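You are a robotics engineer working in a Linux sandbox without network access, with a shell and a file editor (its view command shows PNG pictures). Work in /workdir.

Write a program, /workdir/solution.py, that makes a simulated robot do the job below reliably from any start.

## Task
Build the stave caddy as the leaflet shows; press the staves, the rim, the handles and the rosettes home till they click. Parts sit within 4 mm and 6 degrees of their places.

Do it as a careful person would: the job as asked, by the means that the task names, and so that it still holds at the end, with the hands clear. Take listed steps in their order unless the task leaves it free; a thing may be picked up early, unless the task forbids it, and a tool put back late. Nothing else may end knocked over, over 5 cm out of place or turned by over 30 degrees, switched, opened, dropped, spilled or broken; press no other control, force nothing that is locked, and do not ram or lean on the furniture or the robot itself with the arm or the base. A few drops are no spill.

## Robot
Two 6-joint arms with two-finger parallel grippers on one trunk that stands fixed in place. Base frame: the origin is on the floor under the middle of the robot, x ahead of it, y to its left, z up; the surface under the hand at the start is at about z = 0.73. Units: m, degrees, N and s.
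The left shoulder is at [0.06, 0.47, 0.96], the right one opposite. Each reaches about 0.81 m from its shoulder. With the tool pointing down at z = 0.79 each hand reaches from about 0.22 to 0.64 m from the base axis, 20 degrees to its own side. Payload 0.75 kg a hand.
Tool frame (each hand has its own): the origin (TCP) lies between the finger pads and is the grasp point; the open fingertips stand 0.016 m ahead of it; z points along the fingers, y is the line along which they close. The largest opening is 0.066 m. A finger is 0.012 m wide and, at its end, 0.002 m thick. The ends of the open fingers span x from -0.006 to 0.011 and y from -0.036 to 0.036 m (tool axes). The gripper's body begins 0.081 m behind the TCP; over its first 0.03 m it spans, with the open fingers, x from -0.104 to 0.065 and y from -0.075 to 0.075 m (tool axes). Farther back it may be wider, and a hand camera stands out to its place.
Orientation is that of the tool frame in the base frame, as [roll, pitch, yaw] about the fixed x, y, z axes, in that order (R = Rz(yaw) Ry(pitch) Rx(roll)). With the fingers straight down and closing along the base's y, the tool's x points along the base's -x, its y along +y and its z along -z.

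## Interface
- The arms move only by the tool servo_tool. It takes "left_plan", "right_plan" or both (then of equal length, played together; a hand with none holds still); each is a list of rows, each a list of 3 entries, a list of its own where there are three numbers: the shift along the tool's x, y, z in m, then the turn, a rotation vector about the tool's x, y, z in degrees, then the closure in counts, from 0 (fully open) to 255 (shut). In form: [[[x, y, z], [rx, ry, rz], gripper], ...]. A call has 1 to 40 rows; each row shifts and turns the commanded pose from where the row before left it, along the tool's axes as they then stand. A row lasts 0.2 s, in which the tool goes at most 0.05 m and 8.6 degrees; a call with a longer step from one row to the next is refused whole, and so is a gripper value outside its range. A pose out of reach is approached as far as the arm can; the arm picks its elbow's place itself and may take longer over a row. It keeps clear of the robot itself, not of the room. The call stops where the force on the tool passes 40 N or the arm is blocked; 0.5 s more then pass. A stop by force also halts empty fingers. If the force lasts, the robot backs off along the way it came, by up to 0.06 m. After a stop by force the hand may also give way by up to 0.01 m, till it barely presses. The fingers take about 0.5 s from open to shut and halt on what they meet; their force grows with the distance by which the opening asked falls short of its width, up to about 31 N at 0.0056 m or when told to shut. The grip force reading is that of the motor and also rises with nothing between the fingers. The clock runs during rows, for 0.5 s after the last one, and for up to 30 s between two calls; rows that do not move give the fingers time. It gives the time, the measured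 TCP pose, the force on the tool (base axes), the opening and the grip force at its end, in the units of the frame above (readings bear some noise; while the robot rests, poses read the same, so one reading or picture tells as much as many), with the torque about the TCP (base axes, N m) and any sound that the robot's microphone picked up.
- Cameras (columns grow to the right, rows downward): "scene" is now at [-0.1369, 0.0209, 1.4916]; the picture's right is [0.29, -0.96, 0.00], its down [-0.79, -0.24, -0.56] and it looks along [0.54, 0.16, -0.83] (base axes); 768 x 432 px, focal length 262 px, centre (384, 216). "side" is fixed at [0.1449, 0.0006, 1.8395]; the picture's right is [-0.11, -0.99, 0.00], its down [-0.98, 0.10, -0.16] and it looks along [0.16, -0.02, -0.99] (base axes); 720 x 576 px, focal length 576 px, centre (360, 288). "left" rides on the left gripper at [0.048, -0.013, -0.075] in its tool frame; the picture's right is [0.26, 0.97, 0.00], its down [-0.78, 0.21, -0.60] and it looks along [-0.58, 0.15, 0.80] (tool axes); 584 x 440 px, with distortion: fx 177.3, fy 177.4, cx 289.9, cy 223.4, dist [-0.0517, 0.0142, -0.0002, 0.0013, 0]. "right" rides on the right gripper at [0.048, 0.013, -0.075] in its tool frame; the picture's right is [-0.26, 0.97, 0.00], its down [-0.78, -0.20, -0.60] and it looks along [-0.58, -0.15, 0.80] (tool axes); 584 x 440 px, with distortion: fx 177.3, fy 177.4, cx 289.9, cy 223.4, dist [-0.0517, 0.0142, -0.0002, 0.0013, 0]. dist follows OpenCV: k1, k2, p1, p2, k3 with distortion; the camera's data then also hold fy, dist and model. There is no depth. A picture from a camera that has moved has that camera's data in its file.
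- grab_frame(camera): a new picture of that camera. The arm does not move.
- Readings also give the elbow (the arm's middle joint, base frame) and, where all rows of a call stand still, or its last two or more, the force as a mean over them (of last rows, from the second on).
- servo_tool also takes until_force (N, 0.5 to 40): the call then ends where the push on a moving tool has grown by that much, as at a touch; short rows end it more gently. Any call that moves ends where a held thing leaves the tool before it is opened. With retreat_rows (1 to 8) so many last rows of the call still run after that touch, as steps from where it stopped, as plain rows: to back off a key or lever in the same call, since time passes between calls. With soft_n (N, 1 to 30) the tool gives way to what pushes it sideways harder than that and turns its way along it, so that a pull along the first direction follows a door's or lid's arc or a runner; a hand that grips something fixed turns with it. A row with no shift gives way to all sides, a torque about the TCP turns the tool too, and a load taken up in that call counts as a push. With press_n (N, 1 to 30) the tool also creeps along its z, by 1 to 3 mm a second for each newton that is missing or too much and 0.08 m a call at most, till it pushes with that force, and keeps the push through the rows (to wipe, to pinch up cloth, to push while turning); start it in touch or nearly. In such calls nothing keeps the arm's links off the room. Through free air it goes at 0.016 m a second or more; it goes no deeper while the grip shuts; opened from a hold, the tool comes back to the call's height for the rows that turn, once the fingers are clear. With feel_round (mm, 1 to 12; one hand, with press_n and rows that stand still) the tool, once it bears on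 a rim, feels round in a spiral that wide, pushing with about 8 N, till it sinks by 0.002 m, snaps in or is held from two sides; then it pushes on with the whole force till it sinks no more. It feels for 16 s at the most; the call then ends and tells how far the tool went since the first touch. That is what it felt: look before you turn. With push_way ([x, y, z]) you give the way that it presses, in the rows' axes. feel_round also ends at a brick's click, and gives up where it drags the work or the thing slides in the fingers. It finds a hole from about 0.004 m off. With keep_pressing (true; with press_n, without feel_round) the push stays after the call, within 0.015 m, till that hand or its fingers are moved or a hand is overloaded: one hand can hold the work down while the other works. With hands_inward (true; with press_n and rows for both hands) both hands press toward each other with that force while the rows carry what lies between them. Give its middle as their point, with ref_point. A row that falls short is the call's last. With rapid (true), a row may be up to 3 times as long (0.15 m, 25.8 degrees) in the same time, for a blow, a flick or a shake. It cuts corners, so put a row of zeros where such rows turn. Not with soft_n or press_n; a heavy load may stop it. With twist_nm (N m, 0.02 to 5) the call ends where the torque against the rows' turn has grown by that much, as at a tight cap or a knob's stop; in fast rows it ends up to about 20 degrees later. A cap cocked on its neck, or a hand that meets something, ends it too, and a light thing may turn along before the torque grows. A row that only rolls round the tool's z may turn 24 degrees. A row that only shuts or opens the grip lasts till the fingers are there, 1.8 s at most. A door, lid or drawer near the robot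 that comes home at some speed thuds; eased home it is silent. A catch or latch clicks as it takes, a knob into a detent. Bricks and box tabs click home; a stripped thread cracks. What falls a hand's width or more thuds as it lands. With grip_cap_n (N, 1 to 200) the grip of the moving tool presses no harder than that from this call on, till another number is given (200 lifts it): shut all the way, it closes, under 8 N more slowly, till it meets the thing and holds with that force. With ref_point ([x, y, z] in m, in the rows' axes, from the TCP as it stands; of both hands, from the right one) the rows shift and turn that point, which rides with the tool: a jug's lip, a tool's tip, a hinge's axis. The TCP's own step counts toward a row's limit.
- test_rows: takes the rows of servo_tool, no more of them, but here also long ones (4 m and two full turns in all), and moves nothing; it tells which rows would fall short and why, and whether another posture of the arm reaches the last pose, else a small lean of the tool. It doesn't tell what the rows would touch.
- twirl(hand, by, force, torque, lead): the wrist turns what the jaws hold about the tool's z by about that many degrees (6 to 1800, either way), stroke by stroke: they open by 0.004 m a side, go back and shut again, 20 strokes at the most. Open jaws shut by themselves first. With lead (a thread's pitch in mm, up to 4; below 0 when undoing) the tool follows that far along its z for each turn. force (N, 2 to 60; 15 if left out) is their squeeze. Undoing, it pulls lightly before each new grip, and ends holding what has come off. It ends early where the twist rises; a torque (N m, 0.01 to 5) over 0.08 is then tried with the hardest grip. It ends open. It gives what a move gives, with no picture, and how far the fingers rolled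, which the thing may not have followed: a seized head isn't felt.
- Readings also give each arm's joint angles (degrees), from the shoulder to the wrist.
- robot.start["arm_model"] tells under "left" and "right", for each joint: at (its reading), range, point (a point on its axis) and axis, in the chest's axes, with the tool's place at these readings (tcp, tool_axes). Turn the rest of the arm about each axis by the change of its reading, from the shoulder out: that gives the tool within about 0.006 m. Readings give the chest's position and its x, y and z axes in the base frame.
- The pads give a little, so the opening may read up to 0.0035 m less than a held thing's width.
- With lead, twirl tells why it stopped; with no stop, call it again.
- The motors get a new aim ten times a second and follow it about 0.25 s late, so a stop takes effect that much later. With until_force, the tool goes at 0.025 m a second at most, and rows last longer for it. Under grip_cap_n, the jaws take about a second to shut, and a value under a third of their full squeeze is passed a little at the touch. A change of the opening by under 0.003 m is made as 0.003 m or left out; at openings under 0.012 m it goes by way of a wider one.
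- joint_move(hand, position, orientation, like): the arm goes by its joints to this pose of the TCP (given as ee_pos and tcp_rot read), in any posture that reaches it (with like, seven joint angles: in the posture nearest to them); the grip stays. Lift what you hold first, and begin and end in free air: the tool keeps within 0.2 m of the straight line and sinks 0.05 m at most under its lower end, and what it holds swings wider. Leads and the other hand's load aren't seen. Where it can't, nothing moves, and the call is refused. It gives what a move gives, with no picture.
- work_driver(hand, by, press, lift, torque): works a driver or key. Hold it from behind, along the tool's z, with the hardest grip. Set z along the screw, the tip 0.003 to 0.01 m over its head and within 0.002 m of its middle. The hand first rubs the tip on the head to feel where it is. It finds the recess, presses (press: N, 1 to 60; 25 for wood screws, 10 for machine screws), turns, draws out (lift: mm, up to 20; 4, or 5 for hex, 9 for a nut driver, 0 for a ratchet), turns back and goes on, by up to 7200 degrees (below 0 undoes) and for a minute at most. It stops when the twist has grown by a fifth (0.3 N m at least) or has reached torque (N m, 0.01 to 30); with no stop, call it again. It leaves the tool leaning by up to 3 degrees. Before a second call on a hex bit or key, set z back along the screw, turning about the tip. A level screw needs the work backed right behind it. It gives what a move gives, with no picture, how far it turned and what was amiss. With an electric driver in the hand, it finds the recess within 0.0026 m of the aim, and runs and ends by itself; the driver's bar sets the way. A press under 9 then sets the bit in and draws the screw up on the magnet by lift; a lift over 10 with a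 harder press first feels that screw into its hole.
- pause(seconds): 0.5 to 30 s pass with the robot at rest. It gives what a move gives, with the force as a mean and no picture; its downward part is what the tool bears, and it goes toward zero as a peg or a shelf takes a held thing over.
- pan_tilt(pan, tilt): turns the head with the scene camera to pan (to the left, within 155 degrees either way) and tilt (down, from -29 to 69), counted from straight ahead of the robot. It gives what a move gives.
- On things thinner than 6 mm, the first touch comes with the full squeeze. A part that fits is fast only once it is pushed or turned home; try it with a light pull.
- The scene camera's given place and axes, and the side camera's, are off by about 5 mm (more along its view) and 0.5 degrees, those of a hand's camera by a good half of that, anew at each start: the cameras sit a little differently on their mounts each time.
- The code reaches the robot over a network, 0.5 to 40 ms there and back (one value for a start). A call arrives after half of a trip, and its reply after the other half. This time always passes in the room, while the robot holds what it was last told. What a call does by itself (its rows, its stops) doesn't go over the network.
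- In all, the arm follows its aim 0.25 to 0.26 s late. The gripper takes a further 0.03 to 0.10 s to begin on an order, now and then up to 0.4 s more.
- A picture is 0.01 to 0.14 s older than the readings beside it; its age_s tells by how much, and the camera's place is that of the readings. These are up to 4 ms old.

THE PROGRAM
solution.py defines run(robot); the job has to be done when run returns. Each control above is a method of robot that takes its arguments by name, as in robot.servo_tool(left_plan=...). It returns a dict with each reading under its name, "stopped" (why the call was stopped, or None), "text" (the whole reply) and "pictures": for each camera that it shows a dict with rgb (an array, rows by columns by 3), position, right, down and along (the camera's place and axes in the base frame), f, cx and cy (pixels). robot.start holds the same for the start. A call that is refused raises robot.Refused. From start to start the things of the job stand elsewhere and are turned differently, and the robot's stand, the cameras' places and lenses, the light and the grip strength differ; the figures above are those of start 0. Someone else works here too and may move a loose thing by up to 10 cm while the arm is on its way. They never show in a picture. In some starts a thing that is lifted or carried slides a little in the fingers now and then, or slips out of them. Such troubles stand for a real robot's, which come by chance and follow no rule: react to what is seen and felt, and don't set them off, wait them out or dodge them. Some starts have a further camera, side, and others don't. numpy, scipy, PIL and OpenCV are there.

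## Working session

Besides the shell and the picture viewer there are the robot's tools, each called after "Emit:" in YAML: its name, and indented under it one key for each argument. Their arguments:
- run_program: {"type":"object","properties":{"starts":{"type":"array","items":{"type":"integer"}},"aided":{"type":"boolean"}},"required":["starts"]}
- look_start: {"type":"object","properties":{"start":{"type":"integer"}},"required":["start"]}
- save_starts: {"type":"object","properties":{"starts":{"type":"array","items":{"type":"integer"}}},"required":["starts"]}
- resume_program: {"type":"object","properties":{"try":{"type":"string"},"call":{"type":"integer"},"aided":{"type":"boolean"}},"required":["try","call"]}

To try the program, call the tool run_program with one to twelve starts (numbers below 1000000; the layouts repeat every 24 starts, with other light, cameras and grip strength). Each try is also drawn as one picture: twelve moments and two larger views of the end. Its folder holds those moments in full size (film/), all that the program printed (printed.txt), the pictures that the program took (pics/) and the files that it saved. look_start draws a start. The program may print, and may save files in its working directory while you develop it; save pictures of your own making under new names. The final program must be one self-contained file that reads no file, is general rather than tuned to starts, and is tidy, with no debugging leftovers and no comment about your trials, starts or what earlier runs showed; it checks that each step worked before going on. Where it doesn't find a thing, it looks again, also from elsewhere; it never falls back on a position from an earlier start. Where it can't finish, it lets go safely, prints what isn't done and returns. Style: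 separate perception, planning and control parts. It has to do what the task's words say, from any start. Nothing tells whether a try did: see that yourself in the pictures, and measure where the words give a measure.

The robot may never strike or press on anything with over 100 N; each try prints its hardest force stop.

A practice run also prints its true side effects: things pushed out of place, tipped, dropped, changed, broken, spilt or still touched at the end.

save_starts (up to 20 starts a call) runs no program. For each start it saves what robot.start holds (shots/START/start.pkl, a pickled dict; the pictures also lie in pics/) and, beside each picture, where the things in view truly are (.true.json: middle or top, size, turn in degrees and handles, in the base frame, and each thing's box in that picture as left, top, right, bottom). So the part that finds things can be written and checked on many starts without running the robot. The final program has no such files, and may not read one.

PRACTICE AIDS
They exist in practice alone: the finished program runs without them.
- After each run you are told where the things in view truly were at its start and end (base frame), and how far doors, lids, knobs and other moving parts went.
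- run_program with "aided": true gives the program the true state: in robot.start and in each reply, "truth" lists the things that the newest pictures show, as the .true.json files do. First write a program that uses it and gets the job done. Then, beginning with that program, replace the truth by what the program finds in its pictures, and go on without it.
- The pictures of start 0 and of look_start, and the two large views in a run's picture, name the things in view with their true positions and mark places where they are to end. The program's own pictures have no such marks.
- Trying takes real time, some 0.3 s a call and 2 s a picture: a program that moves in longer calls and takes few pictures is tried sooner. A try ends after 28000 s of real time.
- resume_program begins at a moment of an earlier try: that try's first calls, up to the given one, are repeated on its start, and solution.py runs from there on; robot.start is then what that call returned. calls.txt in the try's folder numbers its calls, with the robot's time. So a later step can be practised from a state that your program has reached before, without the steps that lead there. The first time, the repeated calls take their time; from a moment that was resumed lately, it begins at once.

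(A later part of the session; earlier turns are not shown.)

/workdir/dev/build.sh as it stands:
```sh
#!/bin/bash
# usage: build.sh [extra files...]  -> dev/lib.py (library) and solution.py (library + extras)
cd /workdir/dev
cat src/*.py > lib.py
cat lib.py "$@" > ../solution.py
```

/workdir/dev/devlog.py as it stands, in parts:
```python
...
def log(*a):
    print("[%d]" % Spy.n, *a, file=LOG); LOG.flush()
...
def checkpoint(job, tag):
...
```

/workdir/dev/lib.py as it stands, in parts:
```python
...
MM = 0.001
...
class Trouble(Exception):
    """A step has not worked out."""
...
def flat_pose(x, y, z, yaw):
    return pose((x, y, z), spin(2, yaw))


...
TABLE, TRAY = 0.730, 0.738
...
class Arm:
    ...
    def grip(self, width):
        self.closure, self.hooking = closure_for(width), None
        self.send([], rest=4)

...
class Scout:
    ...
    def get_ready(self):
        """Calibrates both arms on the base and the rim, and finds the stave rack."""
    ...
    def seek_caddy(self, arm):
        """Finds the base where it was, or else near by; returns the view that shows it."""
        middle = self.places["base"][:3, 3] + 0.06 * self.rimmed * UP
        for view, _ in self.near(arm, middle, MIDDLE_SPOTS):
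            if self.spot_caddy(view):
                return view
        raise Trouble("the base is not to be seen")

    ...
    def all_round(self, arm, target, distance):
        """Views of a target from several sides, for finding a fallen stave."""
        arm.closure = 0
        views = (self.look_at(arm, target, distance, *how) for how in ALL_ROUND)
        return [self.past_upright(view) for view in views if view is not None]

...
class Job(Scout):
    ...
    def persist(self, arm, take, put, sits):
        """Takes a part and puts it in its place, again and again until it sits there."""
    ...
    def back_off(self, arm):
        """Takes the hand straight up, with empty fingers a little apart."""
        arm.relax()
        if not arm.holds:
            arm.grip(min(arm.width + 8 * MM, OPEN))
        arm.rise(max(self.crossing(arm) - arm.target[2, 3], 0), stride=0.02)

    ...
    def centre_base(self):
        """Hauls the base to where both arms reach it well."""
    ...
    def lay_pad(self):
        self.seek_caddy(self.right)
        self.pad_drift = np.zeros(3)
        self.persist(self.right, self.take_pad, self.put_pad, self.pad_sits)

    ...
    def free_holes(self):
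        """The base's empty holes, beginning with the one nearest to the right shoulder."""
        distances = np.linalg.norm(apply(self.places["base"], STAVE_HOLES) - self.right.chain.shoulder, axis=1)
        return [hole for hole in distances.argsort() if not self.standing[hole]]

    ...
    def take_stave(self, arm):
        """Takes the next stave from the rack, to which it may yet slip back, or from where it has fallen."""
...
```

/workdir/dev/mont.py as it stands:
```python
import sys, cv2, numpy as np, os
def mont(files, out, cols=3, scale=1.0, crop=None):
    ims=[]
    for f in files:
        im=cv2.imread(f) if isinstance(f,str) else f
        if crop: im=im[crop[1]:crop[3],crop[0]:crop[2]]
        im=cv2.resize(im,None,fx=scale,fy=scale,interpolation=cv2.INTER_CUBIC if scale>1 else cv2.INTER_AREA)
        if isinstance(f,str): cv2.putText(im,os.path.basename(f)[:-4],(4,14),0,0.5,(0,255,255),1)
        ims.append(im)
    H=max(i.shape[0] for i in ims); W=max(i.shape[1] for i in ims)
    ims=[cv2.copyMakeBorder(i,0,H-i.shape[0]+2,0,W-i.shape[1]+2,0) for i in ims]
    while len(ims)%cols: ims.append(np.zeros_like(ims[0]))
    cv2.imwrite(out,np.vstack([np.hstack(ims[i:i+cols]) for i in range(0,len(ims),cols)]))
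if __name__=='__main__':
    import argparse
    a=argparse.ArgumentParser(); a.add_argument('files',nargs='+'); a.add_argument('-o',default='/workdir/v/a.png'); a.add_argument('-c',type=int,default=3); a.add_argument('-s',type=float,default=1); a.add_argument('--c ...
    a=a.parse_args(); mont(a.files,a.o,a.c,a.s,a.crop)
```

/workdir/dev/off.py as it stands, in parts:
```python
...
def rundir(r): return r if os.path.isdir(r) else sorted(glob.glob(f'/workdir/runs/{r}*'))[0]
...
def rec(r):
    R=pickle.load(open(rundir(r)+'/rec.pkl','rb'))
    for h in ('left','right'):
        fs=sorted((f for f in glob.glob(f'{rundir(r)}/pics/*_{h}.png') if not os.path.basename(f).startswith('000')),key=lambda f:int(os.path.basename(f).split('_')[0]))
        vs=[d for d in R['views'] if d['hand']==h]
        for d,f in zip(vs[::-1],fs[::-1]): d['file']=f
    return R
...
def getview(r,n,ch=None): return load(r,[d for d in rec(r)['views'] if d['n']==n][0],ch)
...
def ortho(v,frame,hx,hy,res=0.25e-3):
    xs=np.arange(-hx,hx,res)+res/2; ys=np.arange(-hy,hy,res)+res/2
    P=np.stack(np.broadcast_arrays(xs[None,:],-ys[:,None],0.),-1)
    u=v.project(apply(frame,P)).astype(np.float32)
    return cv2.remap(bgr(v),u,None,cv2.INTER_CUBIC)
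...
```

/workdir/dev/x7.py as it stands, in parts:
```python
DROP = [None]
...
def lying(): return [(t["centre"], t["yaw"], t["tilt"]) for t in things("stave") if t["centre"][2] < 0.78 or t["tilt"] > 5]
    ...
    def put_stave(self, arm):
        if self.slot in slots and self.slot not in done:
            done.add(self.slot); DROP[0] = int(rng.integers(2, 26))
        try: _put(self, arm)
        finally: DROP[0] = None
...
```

```bash
cd /workdir/runs; for r in 061* 062*; do echo == $r; cut -c1-220 $r/log.txt | grep -v "caddy\|pad on base"; done
```

```text
== 061_start0
[125] case 0.41622776601682504 /workdir/runs/043_start0/ck_97.pkl lost(job)
[97] checkpoint seek
[97] RESYNC right [-0.01  0.05  0.04 -0.08 -0.09  0.12 -0.01 -0.05  0.08 -0.02  0.05  0.08]
[115] lying? [472.68 170.89 737.17] 0.424 [473.17 169.63 737.72] 5.067 0.732 0.423 4
[115] TRUTH lying [([0.247, 0.114, 0.735], -55.0, 90)] offset [0. 0.]
[117] gather False -0.661 31.0 2
[117] move stave right -0.4 [ 0.   0.  17.1] 0.0 [ 292.22 -349.39  742.5 ] -40.0
[117] move stave left 0.682 [-16.1   -0.    17.88] 30.0 [477.9  -14.38 734.5 ] -80.0
[118] RESYNC left [-0.01 -0.08  0.23  0.   -0.2  -0.12 -0.01 -0.37  0.22  0.27 -0.18  0.01]
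[123] lying again [-10.5    0.99  -0.99] 2.48 0.356
[125] reached [-0.27 -2.23 -1.88]
[127] picked 0.005 [ 4.24 -1.86  1.68] [-4.4  2.5 12.1]
[136] TROUBLE the stave had to be laid elsewhere
[141] checkpoint seek
[155] lying? [319.05 154.63 738.45] 0.304 [310.73 155.75 737.03] 5.05 0.553 0.373 3
[169] lying? [250.55 115.62 734.96] 0.39 [251.31 116.08 735.73] 33.436 4.822 0.327 3
[185] lying? [ 482.38 -222.8   747.28] 0.316 [ 480.49 -222.24  749.04] 90.299 2.469 0.226 4
[193] lying? [302.44 -43.71 757.06] 0.31 [301.7  -43.12 750.91] 169.149 2.573 0.191 4
[205] lying? [303.61 154.39 736.99] 0.375 [310.04 155.55 737.82] 2.536 2.699 0.373 3
[211] lying? [343.42 231.37 740.01] 0.357 [343.36 231.17 739.65] 97.858 8.511 0.241 3
[235] lying? [ 399.53 -226.72  746.71] 0.31 [ 395.23 -225.51  745.  ] -9.95 17.755 0.149 4
[259] lying? [ 820.73 -260.36  736.91] 0.353 [ 815.71 -261.39  740.91] 91.346 2.159 0.29 4
[259] TRUTH lying [([0.248, 0.113, 0.735], -56.0, 90)] offset [0. 0.]
[259] TROUBLE the stave that has left the rack is not to be seen
[264] stave 0 hole 2 1.0 15.0
[266] racked [-0.72 -0.14  1.79] 0.705 0.051
[266] checkpoint seek
[280] lying? [318.61 155.89 737.86] 0.327 [310.5  156.01 736.54] 4.161 0.677 0.396 3
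[280] TRUTH lying [([0.248, 0.113, 0.735], -56.0, 90)] offset [0. 0.]
[282] gather False -0.677 35.0 2
[282] move stave right -0.407 [ 0.   0.  17.1] 0.0 [ 292.63 -350.69  744.29] -20.0
[282] move stave left 0.677 [16.1   0.   17.88] 30.0 [477.9  -14.38 734.5 ] 100.0
[285] lying again [ 1.11 -3.8  -2.77] 2.457 0.333
[287] reached [ 2.04 -0.23 -0.97]
[289] picked 0.005 [0.75 0.29 1.46] [-5.5  6.1 16.7]
[298] TROUBLE the stave had to be laid elsewhere
[303] in hole? [9.77 6.53 0.28] 0.5 0.682
[310] press 1 [  6.    1.1  -1.5 -11.5  -1.2] [  6.    1.1  -1.5 -11.5  -1.2] 0
[312] tapped False 0
[314] in hole? [9.43 1.43 0.53] 0.399 0.636
[314] checkpoint seek
[336] lying? [248.89 114.29 733.72] 0.416 [250.88 114.62 735.65] 29.219 3.96 0.321 3
[344] lying? [401.35  21.03 755.57] 0.38 [400.41  20.89 756.55] 8.082 2.758 0.221 4
[360] lying? [480.54  -6.22 755.37] 0.386 [482.11 -16.97 755.01] 93.593 6.092 0.24 4
[390] lying? [ 399.63 -224.35  744.02] 0.317 [ 399.63 -225.09  750.23] -9.422 4.8 0.181 4
[414] lying? [ 817.28 -262.82  740.64] 0.362 [ 817.48 -262.61  741.96] 95.59 6.515 0.284 4
[414] TRUTH lying [([0.247, 0.111, 0.735], -60.0, 90)] offset [0. 0.]
[414] TROUBLE the stave that has left the rack is not to be seen
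[419] in hole? [10.64  2.    0.39] 0.356 0.697
[419] stave 0 hole 2 1.0 15.0
[421] racked [0.14 0.13 0.06] 0.71 0.001
[421] checkpoint seek
[445] lying? [401.05  20.83 755.78] 0.334 [399.97  22.19 754.82] 5.807 5.497 0.203 4
[461] lying? [479.3   -6.7  755.76] 0.38 [480.04 -17.49 758.18] 93.571 8.514 0.231 4
[469] lying? [ 551.98 -211.4   732.21] 0.311 [ 549.39 -209.98  738.51] 90.961 0.748 0.243 4
[481] lying? [249.8  114.95 734.85] 0.317 [249.3  115.87 733.58] 28.842 1.349 0.314 3
[505] lying? [ 399.44 -226.86  746.78] 0.307 [ 396.5  -226.75  745.7 ] -9.174 15.857 0.18 4
[529] lying? [ 818.77 -260.7   738.62] 0.349 [ 814.   -261.74  743.88] 90.138 5.198 0.286 4
[529] TRUTH lying [([0.247, 0.111, 0.735], -60.0, 90)] offset [0. 0.]
[529] TROUBLE the stave that has left the rack is not to be seen
[534] in hole? [8.18 6.85 0.41] 0.669 0.708
[539] press 1 [  6.    0.3  -1.6 -14.2  -1.7] [  6.    0.3  -1.6 -14.2  -1.7] 0
[541] tapped False 0
[543] in hole? [13.17  3.47  0.03] 0.3 0.698
[543] stave 0 hole 2 1.0 15.0
[545] racked [-0.17 -0.11  0.26] 0.706 0.05
[545] checkpoint seek
[567] lying? [250.26 113.36 736.25] 0.429 [250.75 115.26 734.56] 28.859 3.035 0.302 3
[575] lying? [408.7   21.73 754.45] 0.357 [401.94  22.46 756.55] 5.446 7.064 0.258 4
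[591] lying? [479.12  -2.28 756.97] 0.388 [478.95 -14.43 762.01] 95.585 5.483 0.224 4
[621] lying? [ 399.61 -226.    745.99] 0.317 [ 400.21 -225.41  749.77] -8.83 4.57 0.187 4
[645] lying? [ 822.47 -260.7   735.5 ] 0.351 [ 818.98 -261.64  738.52] 95.954 0.992 0.276 4
[645] TRUTH lying [([0.247, 0.111, 0.735], -60.0, 90)] offset [0. 0.]
[645] TROUBLE the stave that has left the rack is not to be seen
[650] in hole? [10.1   1.09  0.46] 0.363 0.633
[650] stave 0 hole 2 1.0 15.0
[652] racked [0.06 0.25 0.11] 0.725 0.061
[652] checkpoint seek
[674] lying? [249.95 113.96 735.28] 0.406 [249.47 116.59 735.28] 32.277 1.714 0.318 3
[682] lying? [408.82  21.74 756.1 ] 0.355 [399.09  19.99 758.49] 9.621 6.483 0.226 4
[698] lying? [477.84 -10.07 759.31] 0.357 [478.9  -18.05 760.8 ] 99.577 0.242 0.215 4
[712] lying? [359.36 -27.24 740.66] 0.335 [358.23 -27.37 743.63] 100.054 8.027 0.187 4
[718] RESYNC right [ 0.21 -0.07 -0.5  -0.17 -0.06 -0.08 -0.16  0.55  0.05  0.06  0.45  0.21]
[738] lying? [ 398.94 -225.52  745.56] 0.334 [ 399.87 -225.78  749.38] -7.478 1.103 0.17 4
[754] TRUTH lying [([0.247, 0.111, 0.735], -60.0, 90)] offset [0. 0.]
[754] TROUBLE the stave that has left the rack is not to be seen
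[759] in hole? [9.18 7.53 0.26] 0.717 0.625
[763] press 1 [  6.    0.8  -1.2 -18.4  -0.9] [  6.    0.8  -1.2 -18.4  -0.9] 0
[765] tapped False 0
[767] in hole? [12.57  3.62  0.1 ] 0.462 0.65
[776] press 1 [  6.   -0.5  -0.9 -14.7  -2.6] [  6.   -0.5  -0.9 -14.7  -2.6] 0
[778] tapped False 0
[780] in hole? [10.91  1.25  0.37] 0.363 0.66
[780] stave 0 hole 2 1.0 15.0
[782] racked [-0.28 -0.13 -0.23] 0.71 0.051
[782] checkpoint seek
[806] lying? [402.97  20.65 755.25] 0.374 [399.67  21.35 754.07] 7.452 0.572 0.223 4
[812] lying? [250.6 110.8 740.6] 0.347 [249.84 112.11 741.86] 23.652 11.96 0.259 3
[828] lying? [479.8   -3.67 756.21] 0.367 [480.8  -17.94 757.48] 95.382 6.612 0.244 4
[836] lying? [ 292.64 -126.16  748.15] 0.305 [ 280.84 -126.3   747.05] 7.607 13.813 0.218 4
[866] lying? [ 399.37 -228.67  748.97] 0.311 [ 395.58 -227.98  747.63] -8.027 12.486 0.156 4
[882] lying? [ 454.76 -264.91  756.46] 0.3 [ 462.64 -284.47  750.02] 105.5 4.06 0.128 4
[898] lying? [ 820.31 -260.51  736.75] 0.323 [ 814.57 -262.42  743.26] 91.363 5.749 0.293 4
[898] TRUTH lying [([0.247, 0.111, 0.735], -60.0, 90)] offset [0. 0.]
[898] TROUBLE the stave that has left the rack is not to be seen
[903] stave 0 hole 2 1.0 15.0
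[905] racked [0.07 0.22 0.1 ] 0.677 0.003
[905] checkpoint seek
[927] lying? [249.3  115.41 733.25] 0.417 [249.82 116.27 733.05] 28.931 1.648 0.302 3
[935] lying? [409.13  21.8  755.25] 0.325 [397.57  20.38 756.55] 7.273 1.063 0.256 4
[951] lying? [480.67 -17.18 757.91] 0.348 [479.74 -18.57 761.46] 99.318 0.162 0.218 4
[959] lying? [478.51  -4.04 755.72] 0.346 [479.45 -16.85 761.33] 99.008 0.245 0.227 4
[997] lying? [ 398.9  -227.95  746.  ] 0.358 [ 399.46 -227.8   745.02] 1.847 1.115 0.127 4
[1005] lying? [ 456.93 -260.87  752.61] 0.311 [ 465.22 -280.88  745.7 ] 101.737 6.369 0.125 4
[1021] lying? [ 820.17 -260.3   737.15] 0.365 [ 815.07 -262.99  743.  ] 92.776 2.322 0.274 4
[1021] TRUTH lying [([0.247, 0.111, 0.735], -60.0, 90)] offset [0. 0.]
[1021] TROUBLE the stave that has left the rack is not to be seen
[1026] in hole? [12.45  3.55  0.12] 0.525 0.69
[1035] press 1 [  6.    0.8  -0.3 -13.3  -1. ] [  6.    0.8  -0.3 -13.3  -1. ] 0
[1037] tapped False 0
[1039] in hole? [10.99  1.45  0.36] 0.364 0.689
[1039] stave 0 hole 2 1.0 15.0
[1041] racked [ 0.23 -0.26  0.06] 0.71 0.073
[1041] checkpoint seek
[1063] lying? [249.99 113.59 736.33] 0.42 [250.35 115.4  734.84] 29.615 2.624 0.299 3
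[1071] lying? [409.39  22.33 756.7 ] 0.35 [394.93  20.66 758.56] 6.898 2.982 0.25 4
[1087] lying? [478.55 -10.03 757.56] 0.384 [480.34 -17.36 756.51] 94.374 8.01 0.206 4
[1117] lying? [ 398.21 -225.81  745.03] 0.311 [ 401.19 -226.12  744.37] -8.228 13.662 0.169 4
[1141] lying? [ 817.97 -260.62  740.64] 0.392 [ 815.4  -261.52  745.15] 90.213 0.105 0.309 4
[1141] TRUTH lying [([0.247, 0.111, 0.735], -60.0, 90)] offset [0. 0.]
[1141] TROUBLE the stave that has left the rack is not to be seen
[1146] in hole? [9.56 6.59 0.29] 0.58 0.675
[1153] press 1 [  6.    0.5  -2.1 -10.8  -1. ] [  6.    0.5  -2.1 -10.8  -1. ] 0
[1155] tapped False 0
[1157] in hole? [10.6   2.59  0.38] 0.467 0.708
[1166] press 1 [  6.   -0.1   0.4 -17.8  -0.1] [  6.   -0.1   0.4 -17.8  -0.1] 0
[1168] tapped False 0
[1170] in hole? [11.3   0.84  0.33] 0.41 0.686
[1170] Traceback (most recent call last):
  File "solution.py", line 3068, in run
    try: f(robot)
         ~^^^^^^^
  File "solution.py", line 3123, in run
    exec(what, globals(), dict(job=job, robot=robot))
    ~~~~^^^^^^^^^^^^^^^^^^^^^^^^^^^^^^^^^^^^^^^^^^^^^
  File "<string>", line 1, in <module>
  File "solution.py", line 3100, in lost
    job.persist(job.right, job.take_stave, job.put_stave, job.stave_sits); job.mind_pad(job.right)
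    ~~~~~~~~~~~^^^^^^^^^^^^^^^^^^^^^^^^^^^^^^^^^^^^^^^^^^^^^^^^^^^^^^^^^^
  File "solution.py", line 2302, in persist
    raise Trouble("it does not come to sit right")
<run_path>.Trouble: it does not come to sit right

== 062_start27
[125] case 0.2286067977499555 /workdir/runs/058_start27/ck_125.pkl lost(job)
[125] checkpoint seek
[155] lying? [484.95 265.3  743.14] 0.421 [487.32 261.84 743.59] 104.97 5.195 0.359 4
[161] lying? [306.77 198.23 740.56] 0.397 [313.7  198.97 741.78] 3.174 3.712 0.398 3
[161] TRUTH lying [] offset [0.01 0.  ]
[163] gather False -0.557 39.0 2
[163] move stave right -0.447 [ 0.   0.  17.1] 0.0 [ 297.25 -297.19  741.41] 100.0
[163] move stave left 0.679 [16.1   0.   17.88] 30.0 [499.92  14.08 734.5 ] 100.0
[164] RESYNC left [ 0.01  0.05  0.05  0.01 -0.18 -0.05 -0.03 -0.15  0.18  0.03 -0.05  0.02]
[169] lying again [ 2.5   1.5  -2.55] 3.531 0.299
[174] reached [-0.43 -0.64 -1.16]
[176] picked 0.005 [ 2.37 -0.13 -4.38] [-2.   1.6  8. ]
[185] TROUBLE the stave had to be laid elsewhere
[190] checkpoint seek
[214] lying? [503.62  15.97 738.56] 0.344 [505.89  14.4  736.81] 95.443 2.92 0.222 4
[236] lying? [393.04 249.64 741.6 ] 0.394 [394.4  248.18 741.18] 95.94 3.794 0.38 4
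[244] lying? [474.87 248.85 754.2 ] 0.382 [484.3  257.67 745.22] 104.0 2.658 0.347 4
[268] lying? [ 405.14 -178.06  746.62] 0.337 [ 403.25 -178.33  749.66] -4.759 7.313 0.194 4
[284] lying? [ 389.82 -285.33  734.74] 0.33 [ 388.2  -282.61  739.84] 86.831 11.598 0.247 4
[300] lying? [ 815.8  -218.92  737.8 ] 0.442 [ 817.45 -218.86  736.37] 92.792 0.175 0.287 4
[308] lying? [ 803.22 -216.81  747.96] 0.34 [ 801.76 -217.16  754.4 ] 74.033 14.315 0.215 4
[316] lying? [ 803.87 -366.    746.94] 0.329 [ 800.98 -369.2   753.93] 95.265 8.011 0.276 4
[324] lying? [ 815.82 -367.92  737.28] 0.305 [ 817.88 -371.26  734.42] 89.496 1.999 0.334 4
[324] TRUTH lying [] offset [0.01 0.  ]
[324] TROUBLE the stave that has left the rack is not to be seen
[329] stave 0 hole 2 1.0 15.0
[331] racked [-0.31  0.01  0.02] 0.666 0.022
[331] checkpoint seek
[355] lying? [432.84  56.15 750.87] 0.337 [431.22  55.44 753.77] 5.169 9.584 0.22 4
[371] lying? [502.87  21.71 738.29] 0.39 [502.52  14.98 740.26] 92.944 2.935 0.218 4
[383] lying? [489.06 267.13 738.31] 0.436 [486.74 260.31 743.73] 112.148 9.417 0.405 3
[383] TRUTH lying [] offset [0.01 0.  ]
[385] slide [12.3  2.   0. ] 0.0 0 0.044 -116.319 0.06
[399] slide [12.12  1.05  0.  ] -8.292 0 0.044 -116.139 0.06
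[413] slide [-4.89 -2.52  0.  ] 0.0 0 0.044 -119.181 0.072
[427] slide [0.32 5.39 0.  ] 0.0 0 0.044 -119.398 0.068
[439] gather False -0.452 39.0 2
[439] move stave right -0.443 [ 0.   0.  17.1] 0.0 [ 297.21 -297.46  741.42] 100.0
[439] move stave left 0.699 [16.1   0.   17.88] 30.0 [499.92  14.08 734.5 ] 100.0
[442] lying again [-3.25  1.5   1.5 ] 3.073 0.219
[446] TROUBLE the stave is no longer where it was
[451] checkpoint seek
[475] lying? [378.27  44.03 769.54] 0.356 [378.1   43.31 769.72] -4.111 24.649 0.315 4
[481] lying? [276.85 189.64 734.69] 0.302 [277.15 192.53 731.09] 3.999 8.595 0.156 3
[497] lying? [514.95  20.09 737.3 ] 0.395 [514.26   6.1  738.88] 90.866 4.374 0.185 4
[511] lying? [392.72 248.21 742.05] 0.388 [395.05 248.37 740.78] 96.293 3.262 0.373 4
[535] lying? [ 404.2  -177.26  745.53] 0.362 [ 401.93 -177.82  748.17] -4.255 7.078 0.18 4
[551] lying? [ 391.31 -284.78  732.44] 0.332 [ 388.38 -283.64  734.21] 85.446 6.523 0.216 4
[559] RESYNC right [ 0.11  0.04 -0.26 -0.07 -0.15 -0.26  0.01  0.08 -0.12  0.2   0.07  0.35]
[569] lying? [ 812.87 -221.54  740.2 ] 0.427 [ 818.33 -220.26  735.25] 96.187 2.0 0.243 4
[577] lying? [ 811.5  -373.08  740.48] 0.325 [ 812.18 -371.95  740.71] 96.377 5.547 0.331 4
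[577] TRUTH lying [([0.375, 0.043, 0.769], -112.0, 68)] offset [0.01 0.  ]
[577] TROUBLE the stave that has left the rack is not to be seen
[582] stave 0 hole 2 1.0 15.0
[584] racked [-0.05  0.01  0.2 ] 0.646 0.01
[584] checkpoint seek
[598] lying? [491.23 262.45 740.51] 0.359 [489.64 263.18 740.73] 108.15 8.261 0.385 3
[598] TRUTH lying [([0.375, 0.043, 0.769], -112.0, 68)] offset [0.01 0.  ]
[600] gather False -0.459 39.0 2
[600] move stave right -0.44 [ 0.   0.  17.1] 0.0 [ 297.14 -297.43  741.62] 100.0
[600] move stave left 0.694 [16.1   0.   17.88] 30.0 [499.92  14.08 734.5 ] 100.0
[603] lying again [ 0.86 -1.5   2.01] 2.602 0.214
[607] TROUBLE the stave is no longer where it was
[612] checkpoint seek
[636] lying? [379.62  44.48 769.77] 0.352 [379.3   43.32 770.4 ] -2.848 23.352 0.321 4
[642] lying? [277.62 191.04 733.63] 0.314 [270.46 191.67 730.81] 3.277 9.559 0.106 3
[658] lying? [513.45  17.79 739.07] 0.378 [512.62  10.22 743.11] 92.82 1.196 0.221 4
[672] lying? [393.44 250.02 740.24] 0.4 [394.42 247.67 741.84] 96.185 3.143 0.378 4
[696] lying? [ 404.4  -178.85  747.19] 0.35 [ 412.42 -178.85  749.82] 5.884 11.271 0.148 4
[704] lying? [477.83 -38.14 742.39] 0.301 [467.96 -38.   745.21] -179.212 1.277 0.26 4
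[728] lying? [ 808.49 -216.56  743.83] 0.409 [ 809.69 -218.21  746.31] 80.888 9.015 0.256 4
[736] lying? [ 810.6  -290.23  741.39] 0.308 [ 805.64 -303.16  749.34] 102.074 14.446 0.198 4
[736] TRUTH lying [([0.375, 0.043, 0.769], -112.0, 68)] offset [0.01 0.  ]
[736] TROUBLE the stave that has left the rack is not to be seen
[741] stave 0 hole 2 1.0 15.0
[743] racked [ 0.23  0.04 -0.37] 0.659 0.012
[743] checkpoint seek
[759] lying? [489.21 262.13 741.55] 0.372 [491.16 265.   739.17] 108.234 8.368 0.377 4
[775] lying? [378.95  44.33 768.94] 0.367 [378.63  43.48 770.18] -4.396 26.268 0.314 4
[791] lying? [513.44  17.55 739.07] 0.393 [514.11  12.27 739.2 ] 90.332 1.773 0.221 4
[805] lying? [393.2  249.23 741.21] 0.394 [394.07 248.06 741.52] 95.889 3.469 0.371 4
[829] lying? [ 404.56 -178.01  746.99] 0.329 [ 406.73 -177.43  747.48] -5.323 6.175 0.222 4
[845] lying? [ 390.84 -285.1   733.04] 0.327 [ 388.47 -284.46  734.32] 85.984 4.546 0.182 4
[853] lying? [ 370.64 -287.44  757.99] 0.317 [ 370.23 -287.27  763.99] 80.352 16.057 0.164 4
[869] lying? [ 814.82 -217.77  738.17] 0.43 [ 809.53 -219.65  745.82] 82.688 5.729 0.284 4
[877] lying? [ 815.57 -369.01  737.21] 0.339 [ 814.71 -370.99  737.98] 90.193 1.641 0.348 4
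[885] lying? [ 803.1  -369.13  747.14] 0.318 [ 799.97 -370.98  753.59] 103.887 12.749 0.281 4
[893] lying? [ 800.25 -213.96  748.16] 0.301 [ 800.96 -213.9   748.21] 68.276 19.013 0.18 4
[893] TRUTH lying [([0.375, 0.043, 0.769], -112.0, 68)] offset [0.01 0.  ]
[893] TROUBLE the stave that has left the rack is not to be seen
[898] stave 0 hole 2 1.0 15.0
[900] racked [0.18 0.05 0.32] 0.697 0.016
[900] checkpoint seek
[914] lying? [492.19 262.85 739.02] 0.373 [490.75 262.41 739.69] 102.371 4.075 0.378 3
[922] lying? [481.85 253.79 748.92] 0.328 [485.72 259.6  744.68] 103.344 4.702 0.377 4
[938] lying? [378.7   44.19 769.45] 0.37 [378.63  44.71 767.45] -5.83 27.763 0.285 4
[954] lying? [514.45  18.02 737.98] 0.377 [515.88  12.33 736.85] 89.457 1.667 0.23 4
[968] lying? [392.96 251.29 740.82] 0.391 [393.77 248.12 742.19] 96.738 3.414 0.378 4
[992] lying? [ 404.6  -178.52  746.48] 0.34 [ 403.06 -179.78  751.71] -2.099 1.615 0.207 4
[1008] lying? [ 390.66 -285.18  733.33] 0.331 [ 390.65 -283.39  735.04] 89.856 8.499 0.162 4
[1016] lying? [309.87 -99.3  740.89] 0.304 [ 294.56 -102.31  744.39] 9.385 1.789 0.107 4
[1032] lying? [ 815.69 -218.73  737.28] 0.437 [ 811.04 -220.78  744.27] 88.656 0.974 0.296 4
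[1040] lying? [ 816.62 -372.16  735.94] 0.322 [ 809.56 -369.16  743.91] 93.917 6.632 0.33 4
[1040] TRUTH lying [([0.375, 0.043, 0.769], -112.0, 68)] offset [0.01 0.  ]
[1040] TROUBLE the stave that has left the rack is not to be seen
[1045] stave 0 hole 2 1.0 15.0
[1047] racked [-0.21  0.06 -0.07] 0.652 0.019
[1047] checkpoint seek
[1061] lying? [493.21 265.44 736.51] 0.372 [493.23 265.36 737.33] 104.84 5.12 0.387 3
[1061] TRUTH lying [([0.375, 0.043, 0.769], -112.0, 68)] offset [0.01 0.  ]
[1063] gather False -0.511 39.0 2
[1063] move stave right -0.436 [ 0.   0.  17.1] 0.0 [ 296.99 -296.91  741.51] 100.0
[1063] move stave left 0.685 [16.1   0.   17.88] 30.0 [499.92  14.08 734.5 ] 100.0
[1066] lying again [0.  1.5 1.5] 0.8 0.185
[1070] TROUBLE the stave is no longer where it was
[1075] checkpoint seek
[1099] lying? [379.17  44.31 768.87] 0.374 [379.58  43.24 769.96] -2.748 21.969 0.323 4
[1115] lying? [514.02  22.59 737.83] 0.394 [513.38  11.52 741.28] 91.301 4.543 0.219 4
[1129] lying? [392.91 247.82 741.49] 0.391 [393.76 247.08 742.06] 94.658 4.379 0.379 4
[1153] lying? [ 404.4  -179.33  747.83] 0.354 [ 402.73 -179.35  750.59] -1.553 2.491 0.192 4
[1169] lying? [ 383.52 -282.87  742.5 ] 0.325 [ 382.41 -284.82  743.64] 80.619 14.143 0.209 4
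[1185] lying? [ 812.8  -217.91  740.  ] 0.456 [ 814.66 -220.29  738.95] 91.844 3.408 0.249 4
[1193] lying? [ 808.86 -369.1   743.5 ] 0.346 [ 804.83 -370.13  748.99] 98.629 7.813 0.323 4
[1193] TRUTH lying [([0.375, 0.043, 0.769], -112.0, 68)] offset [0.01 0.  ]
[1193] TROUBLE the stave that has left the rack is not to be seen
[1198] Traceback (most recent call last):
  File "solution.py", line 3068, in run
    try: f(robot)
         ~^^^^^^^
  File "solution.py", line 3123, in run
    exec(what, globals(), dict(job=job, robot=robot))
    ~~~~^^^^^^^^^^^^^^^^^^^^^^^^^^^^^^^^^^^^^^^^^^^^^
  File "<string>", line 1, in <module>
  File "solution.py", line 3100, in lost
    job.persist(job.right, job.take_stave, job.put_stave, job.stave_sits); job.mind_pad(job.right)
    ~~~~~~~~~~~^^^^^^^^^^^^^^^^^^^^^^^^^^^^^^^^^^^^^^^^^^^^^^^^^^^^^^^^^^
  File "solution.py", line 2302, in persist
    raise Trouble("it does not come to sit right")
<run_path>.Trouble: it does not come to sit right
```

```bash
cd /workdir/dev; grep -n "def roughness" -A12 src/*.py | cut -c1-200; cat > /tmp/ds5.py <<'EOF'
from off import *
import re
def cands(r):
    out=[]; R=rec(r); ns=[d['n'] for d in R['views'] if d['hand']=='right']
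    for l in open(rundir(r)+'/log.txt'):
        if 'lying?' in l:
            f=[float(x) for x in re.findall(r'-?\d+\.?\d*',l)]
            n=int(f[0]); k=int(f[-1]); p=np.array(f[5:8])*MM; yaw,tilt=f[8:10]
            out.append(dict(r=r,ns=[m for m in ns if m<=n][-k:],p=p,yaw=yaw,tilt=tilt,s=f[10]))
    return out
if __name__=='__main__':
    rows=[]
    for r,idx in (('061',(0,1,2)),('062',(1,0,14))):
        C=cands(r)
        for i in idx:
            c=C[i]; print(c)
            t=[ortho(getview(r,n),flat_pose(*c['p'],c['yaw']),0.075,0.03,0.45e-3) for n in c['ns']]
            rows.append(np.hstack((t+[t[0]*0])[:4]))
    cv2.imwrite('/workdir/v/a.png',np.vstack(rows))
EOF
./py /tmp/ds5.py
```

```text
src/44_bands.py:47:def roughness(view):
src/44_bands.py-48-    """How busy the picture is about each pixel, from 0 to 1."""
src/44_bands.py-49-    if "rough" not in view.cache:
src/44_bands.py-50-        light = cv2.GaussianBlur(np.log(view.rgb + 25), (0, 0), 0.8)
src/44_bands.py-51-        slope = np.hypot(cv2.Sobel(light, cv2.CV_32F, 1, 0), cv2.Sobel(light, cv2.CV_32F, 0, 1)).mean(2) / 8
src/44_bands.py-52-        view.cache["rough"] = cv2.GaussianBlur(slope / (slope + 0.04), (0, 0), 1.0)
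src/44_bands.py-53-    return view.cache["rough"]
src/44_bands.py-54-
src/44_bands.py-55-
src/44_bands.py-56-def band_guesses(view, middle, half, z):
src/44_bands.py-57-    """Poses of rings that are as large as a band and rougher than what is about them."""
src/44_bands.py-58-    chart = Chart(middle, half, z + 0.6 * BAND_HEIGHT, 2 * MM)
src/44_bands.py-59-    shown = view.shows(chart.points)
{'r': '061', 'ns': [109, 111, 113, 115], 'p': array([0.47, 0.17, 0.74]), 'yaw': 5.067, 'tilt': 0.732, 's': 0.423}
{'r': '061', 'ns': [151, 153, 155], 'p': array([0.31, 0.16, 0.74]), 'yaw': 5.05, 'tilt': 0.553, 's': 0.373}
{'r': '061', 'ns': [165, 167, 169], 'p': array([0.25, 0.12, 0.74]), 'yaw': 33.436, 'tilt': 4.822, 's': 0.327}
{'r': '062', 'ns': [157, 159, 161], 'p': array([0.31, 0.2 , 0.74]), 'yaw': 3.174, 'tilt': 3.712, 's': 0.398}
{'r': '062', 'ns': [149, 151, 153, 155], 'p': array([0.49, 0.26, 0.74]), 'yaw': 104.97, 'tilt': 5.195, 's': 0.359}
{'r': '062', 'ns': [469, 471, 473, 475], 'p': array([0.38, 0.04, 0.77]), 'yaw': -4.111, 'tilt': 24.649, 's': 0.315}
```

View /workdir/v/a.png

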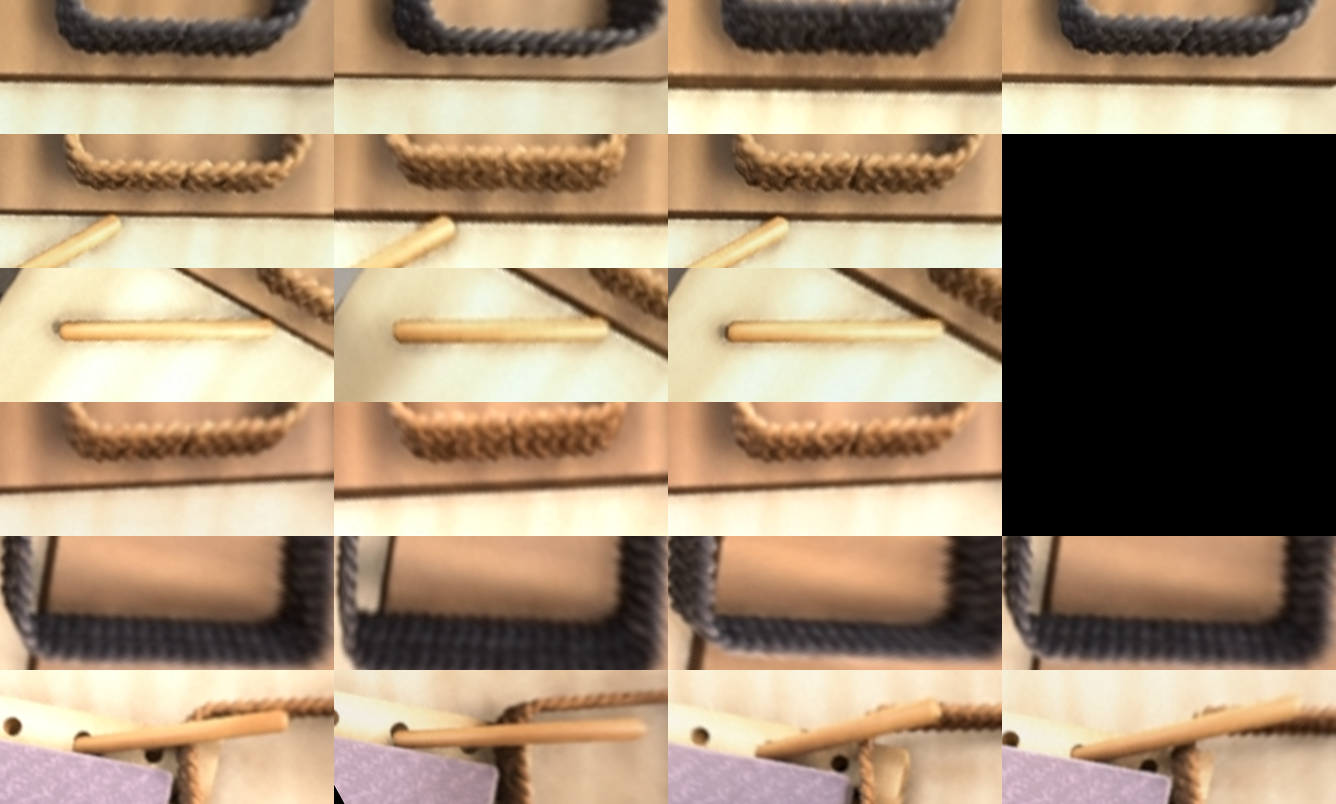

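```bash
cd /workdir/dev; cat > x8.py <<'EOF'

def collect(job, seed):
    rng = np.random.default_rng(seed); arm = job.right; _push = Job.push_home
    for job.slot in range(7):
        job.hole = job.free_holes()[-1]; job.misses, job.earlier_clicks, job.tries = 0, job.clicks, 0
        try:
            if job.slot in (0, 1, 3, 4): job.persist(arm, job.take_stave, job.put_stave, job.stave_sits)
            else:
                job.take_stave(arm); DROP[0] = int(rng.integers(2, 24))
                Job.push_home = lambda *a: (_ for _ in ()).throw(Trouble("no push"))
                job.put_stave(arm)
        except Trouble as t: log("T", t); job.back_off(arm)
        Job.push_home = _push; DROP[0] = None; job.racked[job.slot] = False
        if arm.holds: arm.grip(0.03)
    job.seek_caddy(arm); checkpoint(job, "dropped")
    base, rack = job.places["base"][:2, 3], job.places["rack"][:2, 3]; seen = {}
    for spot in [base, (base + rack) / 2, base + (0, 0.12), base + (0.15, 0), rack, rack - (0.2, 0.05)]:
        log("over", spot * 1000, len(job.all_round(arm, (*spot, TRAY), 0.26)))
        for c, yaw, tilt in lying(): seen[tuple(c)] = 1
    done = []
    for c in seen:
        if all(np.linalg.norm(np.subtract(c, d)) > 0.005 for d in done):
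            done.append(c); log("close", np.array(c) * 1000, len(job.all_round(arm, c, 0.17)))
Job.seek_stave = lambda self: (_ for _ in ()).throw(Trouble("no seek"))
TRIES = 3
@guarded
def run(robot):
    job = Job(robot); job.get_ready(); job.centre_base(); job.lay_pad()
    collect(job, int(abs(job.places["rack"][0, 3]) * 1e7))
EOF
./build.sh devlog.py x7.py x8.py
```

```text
(no output)
```

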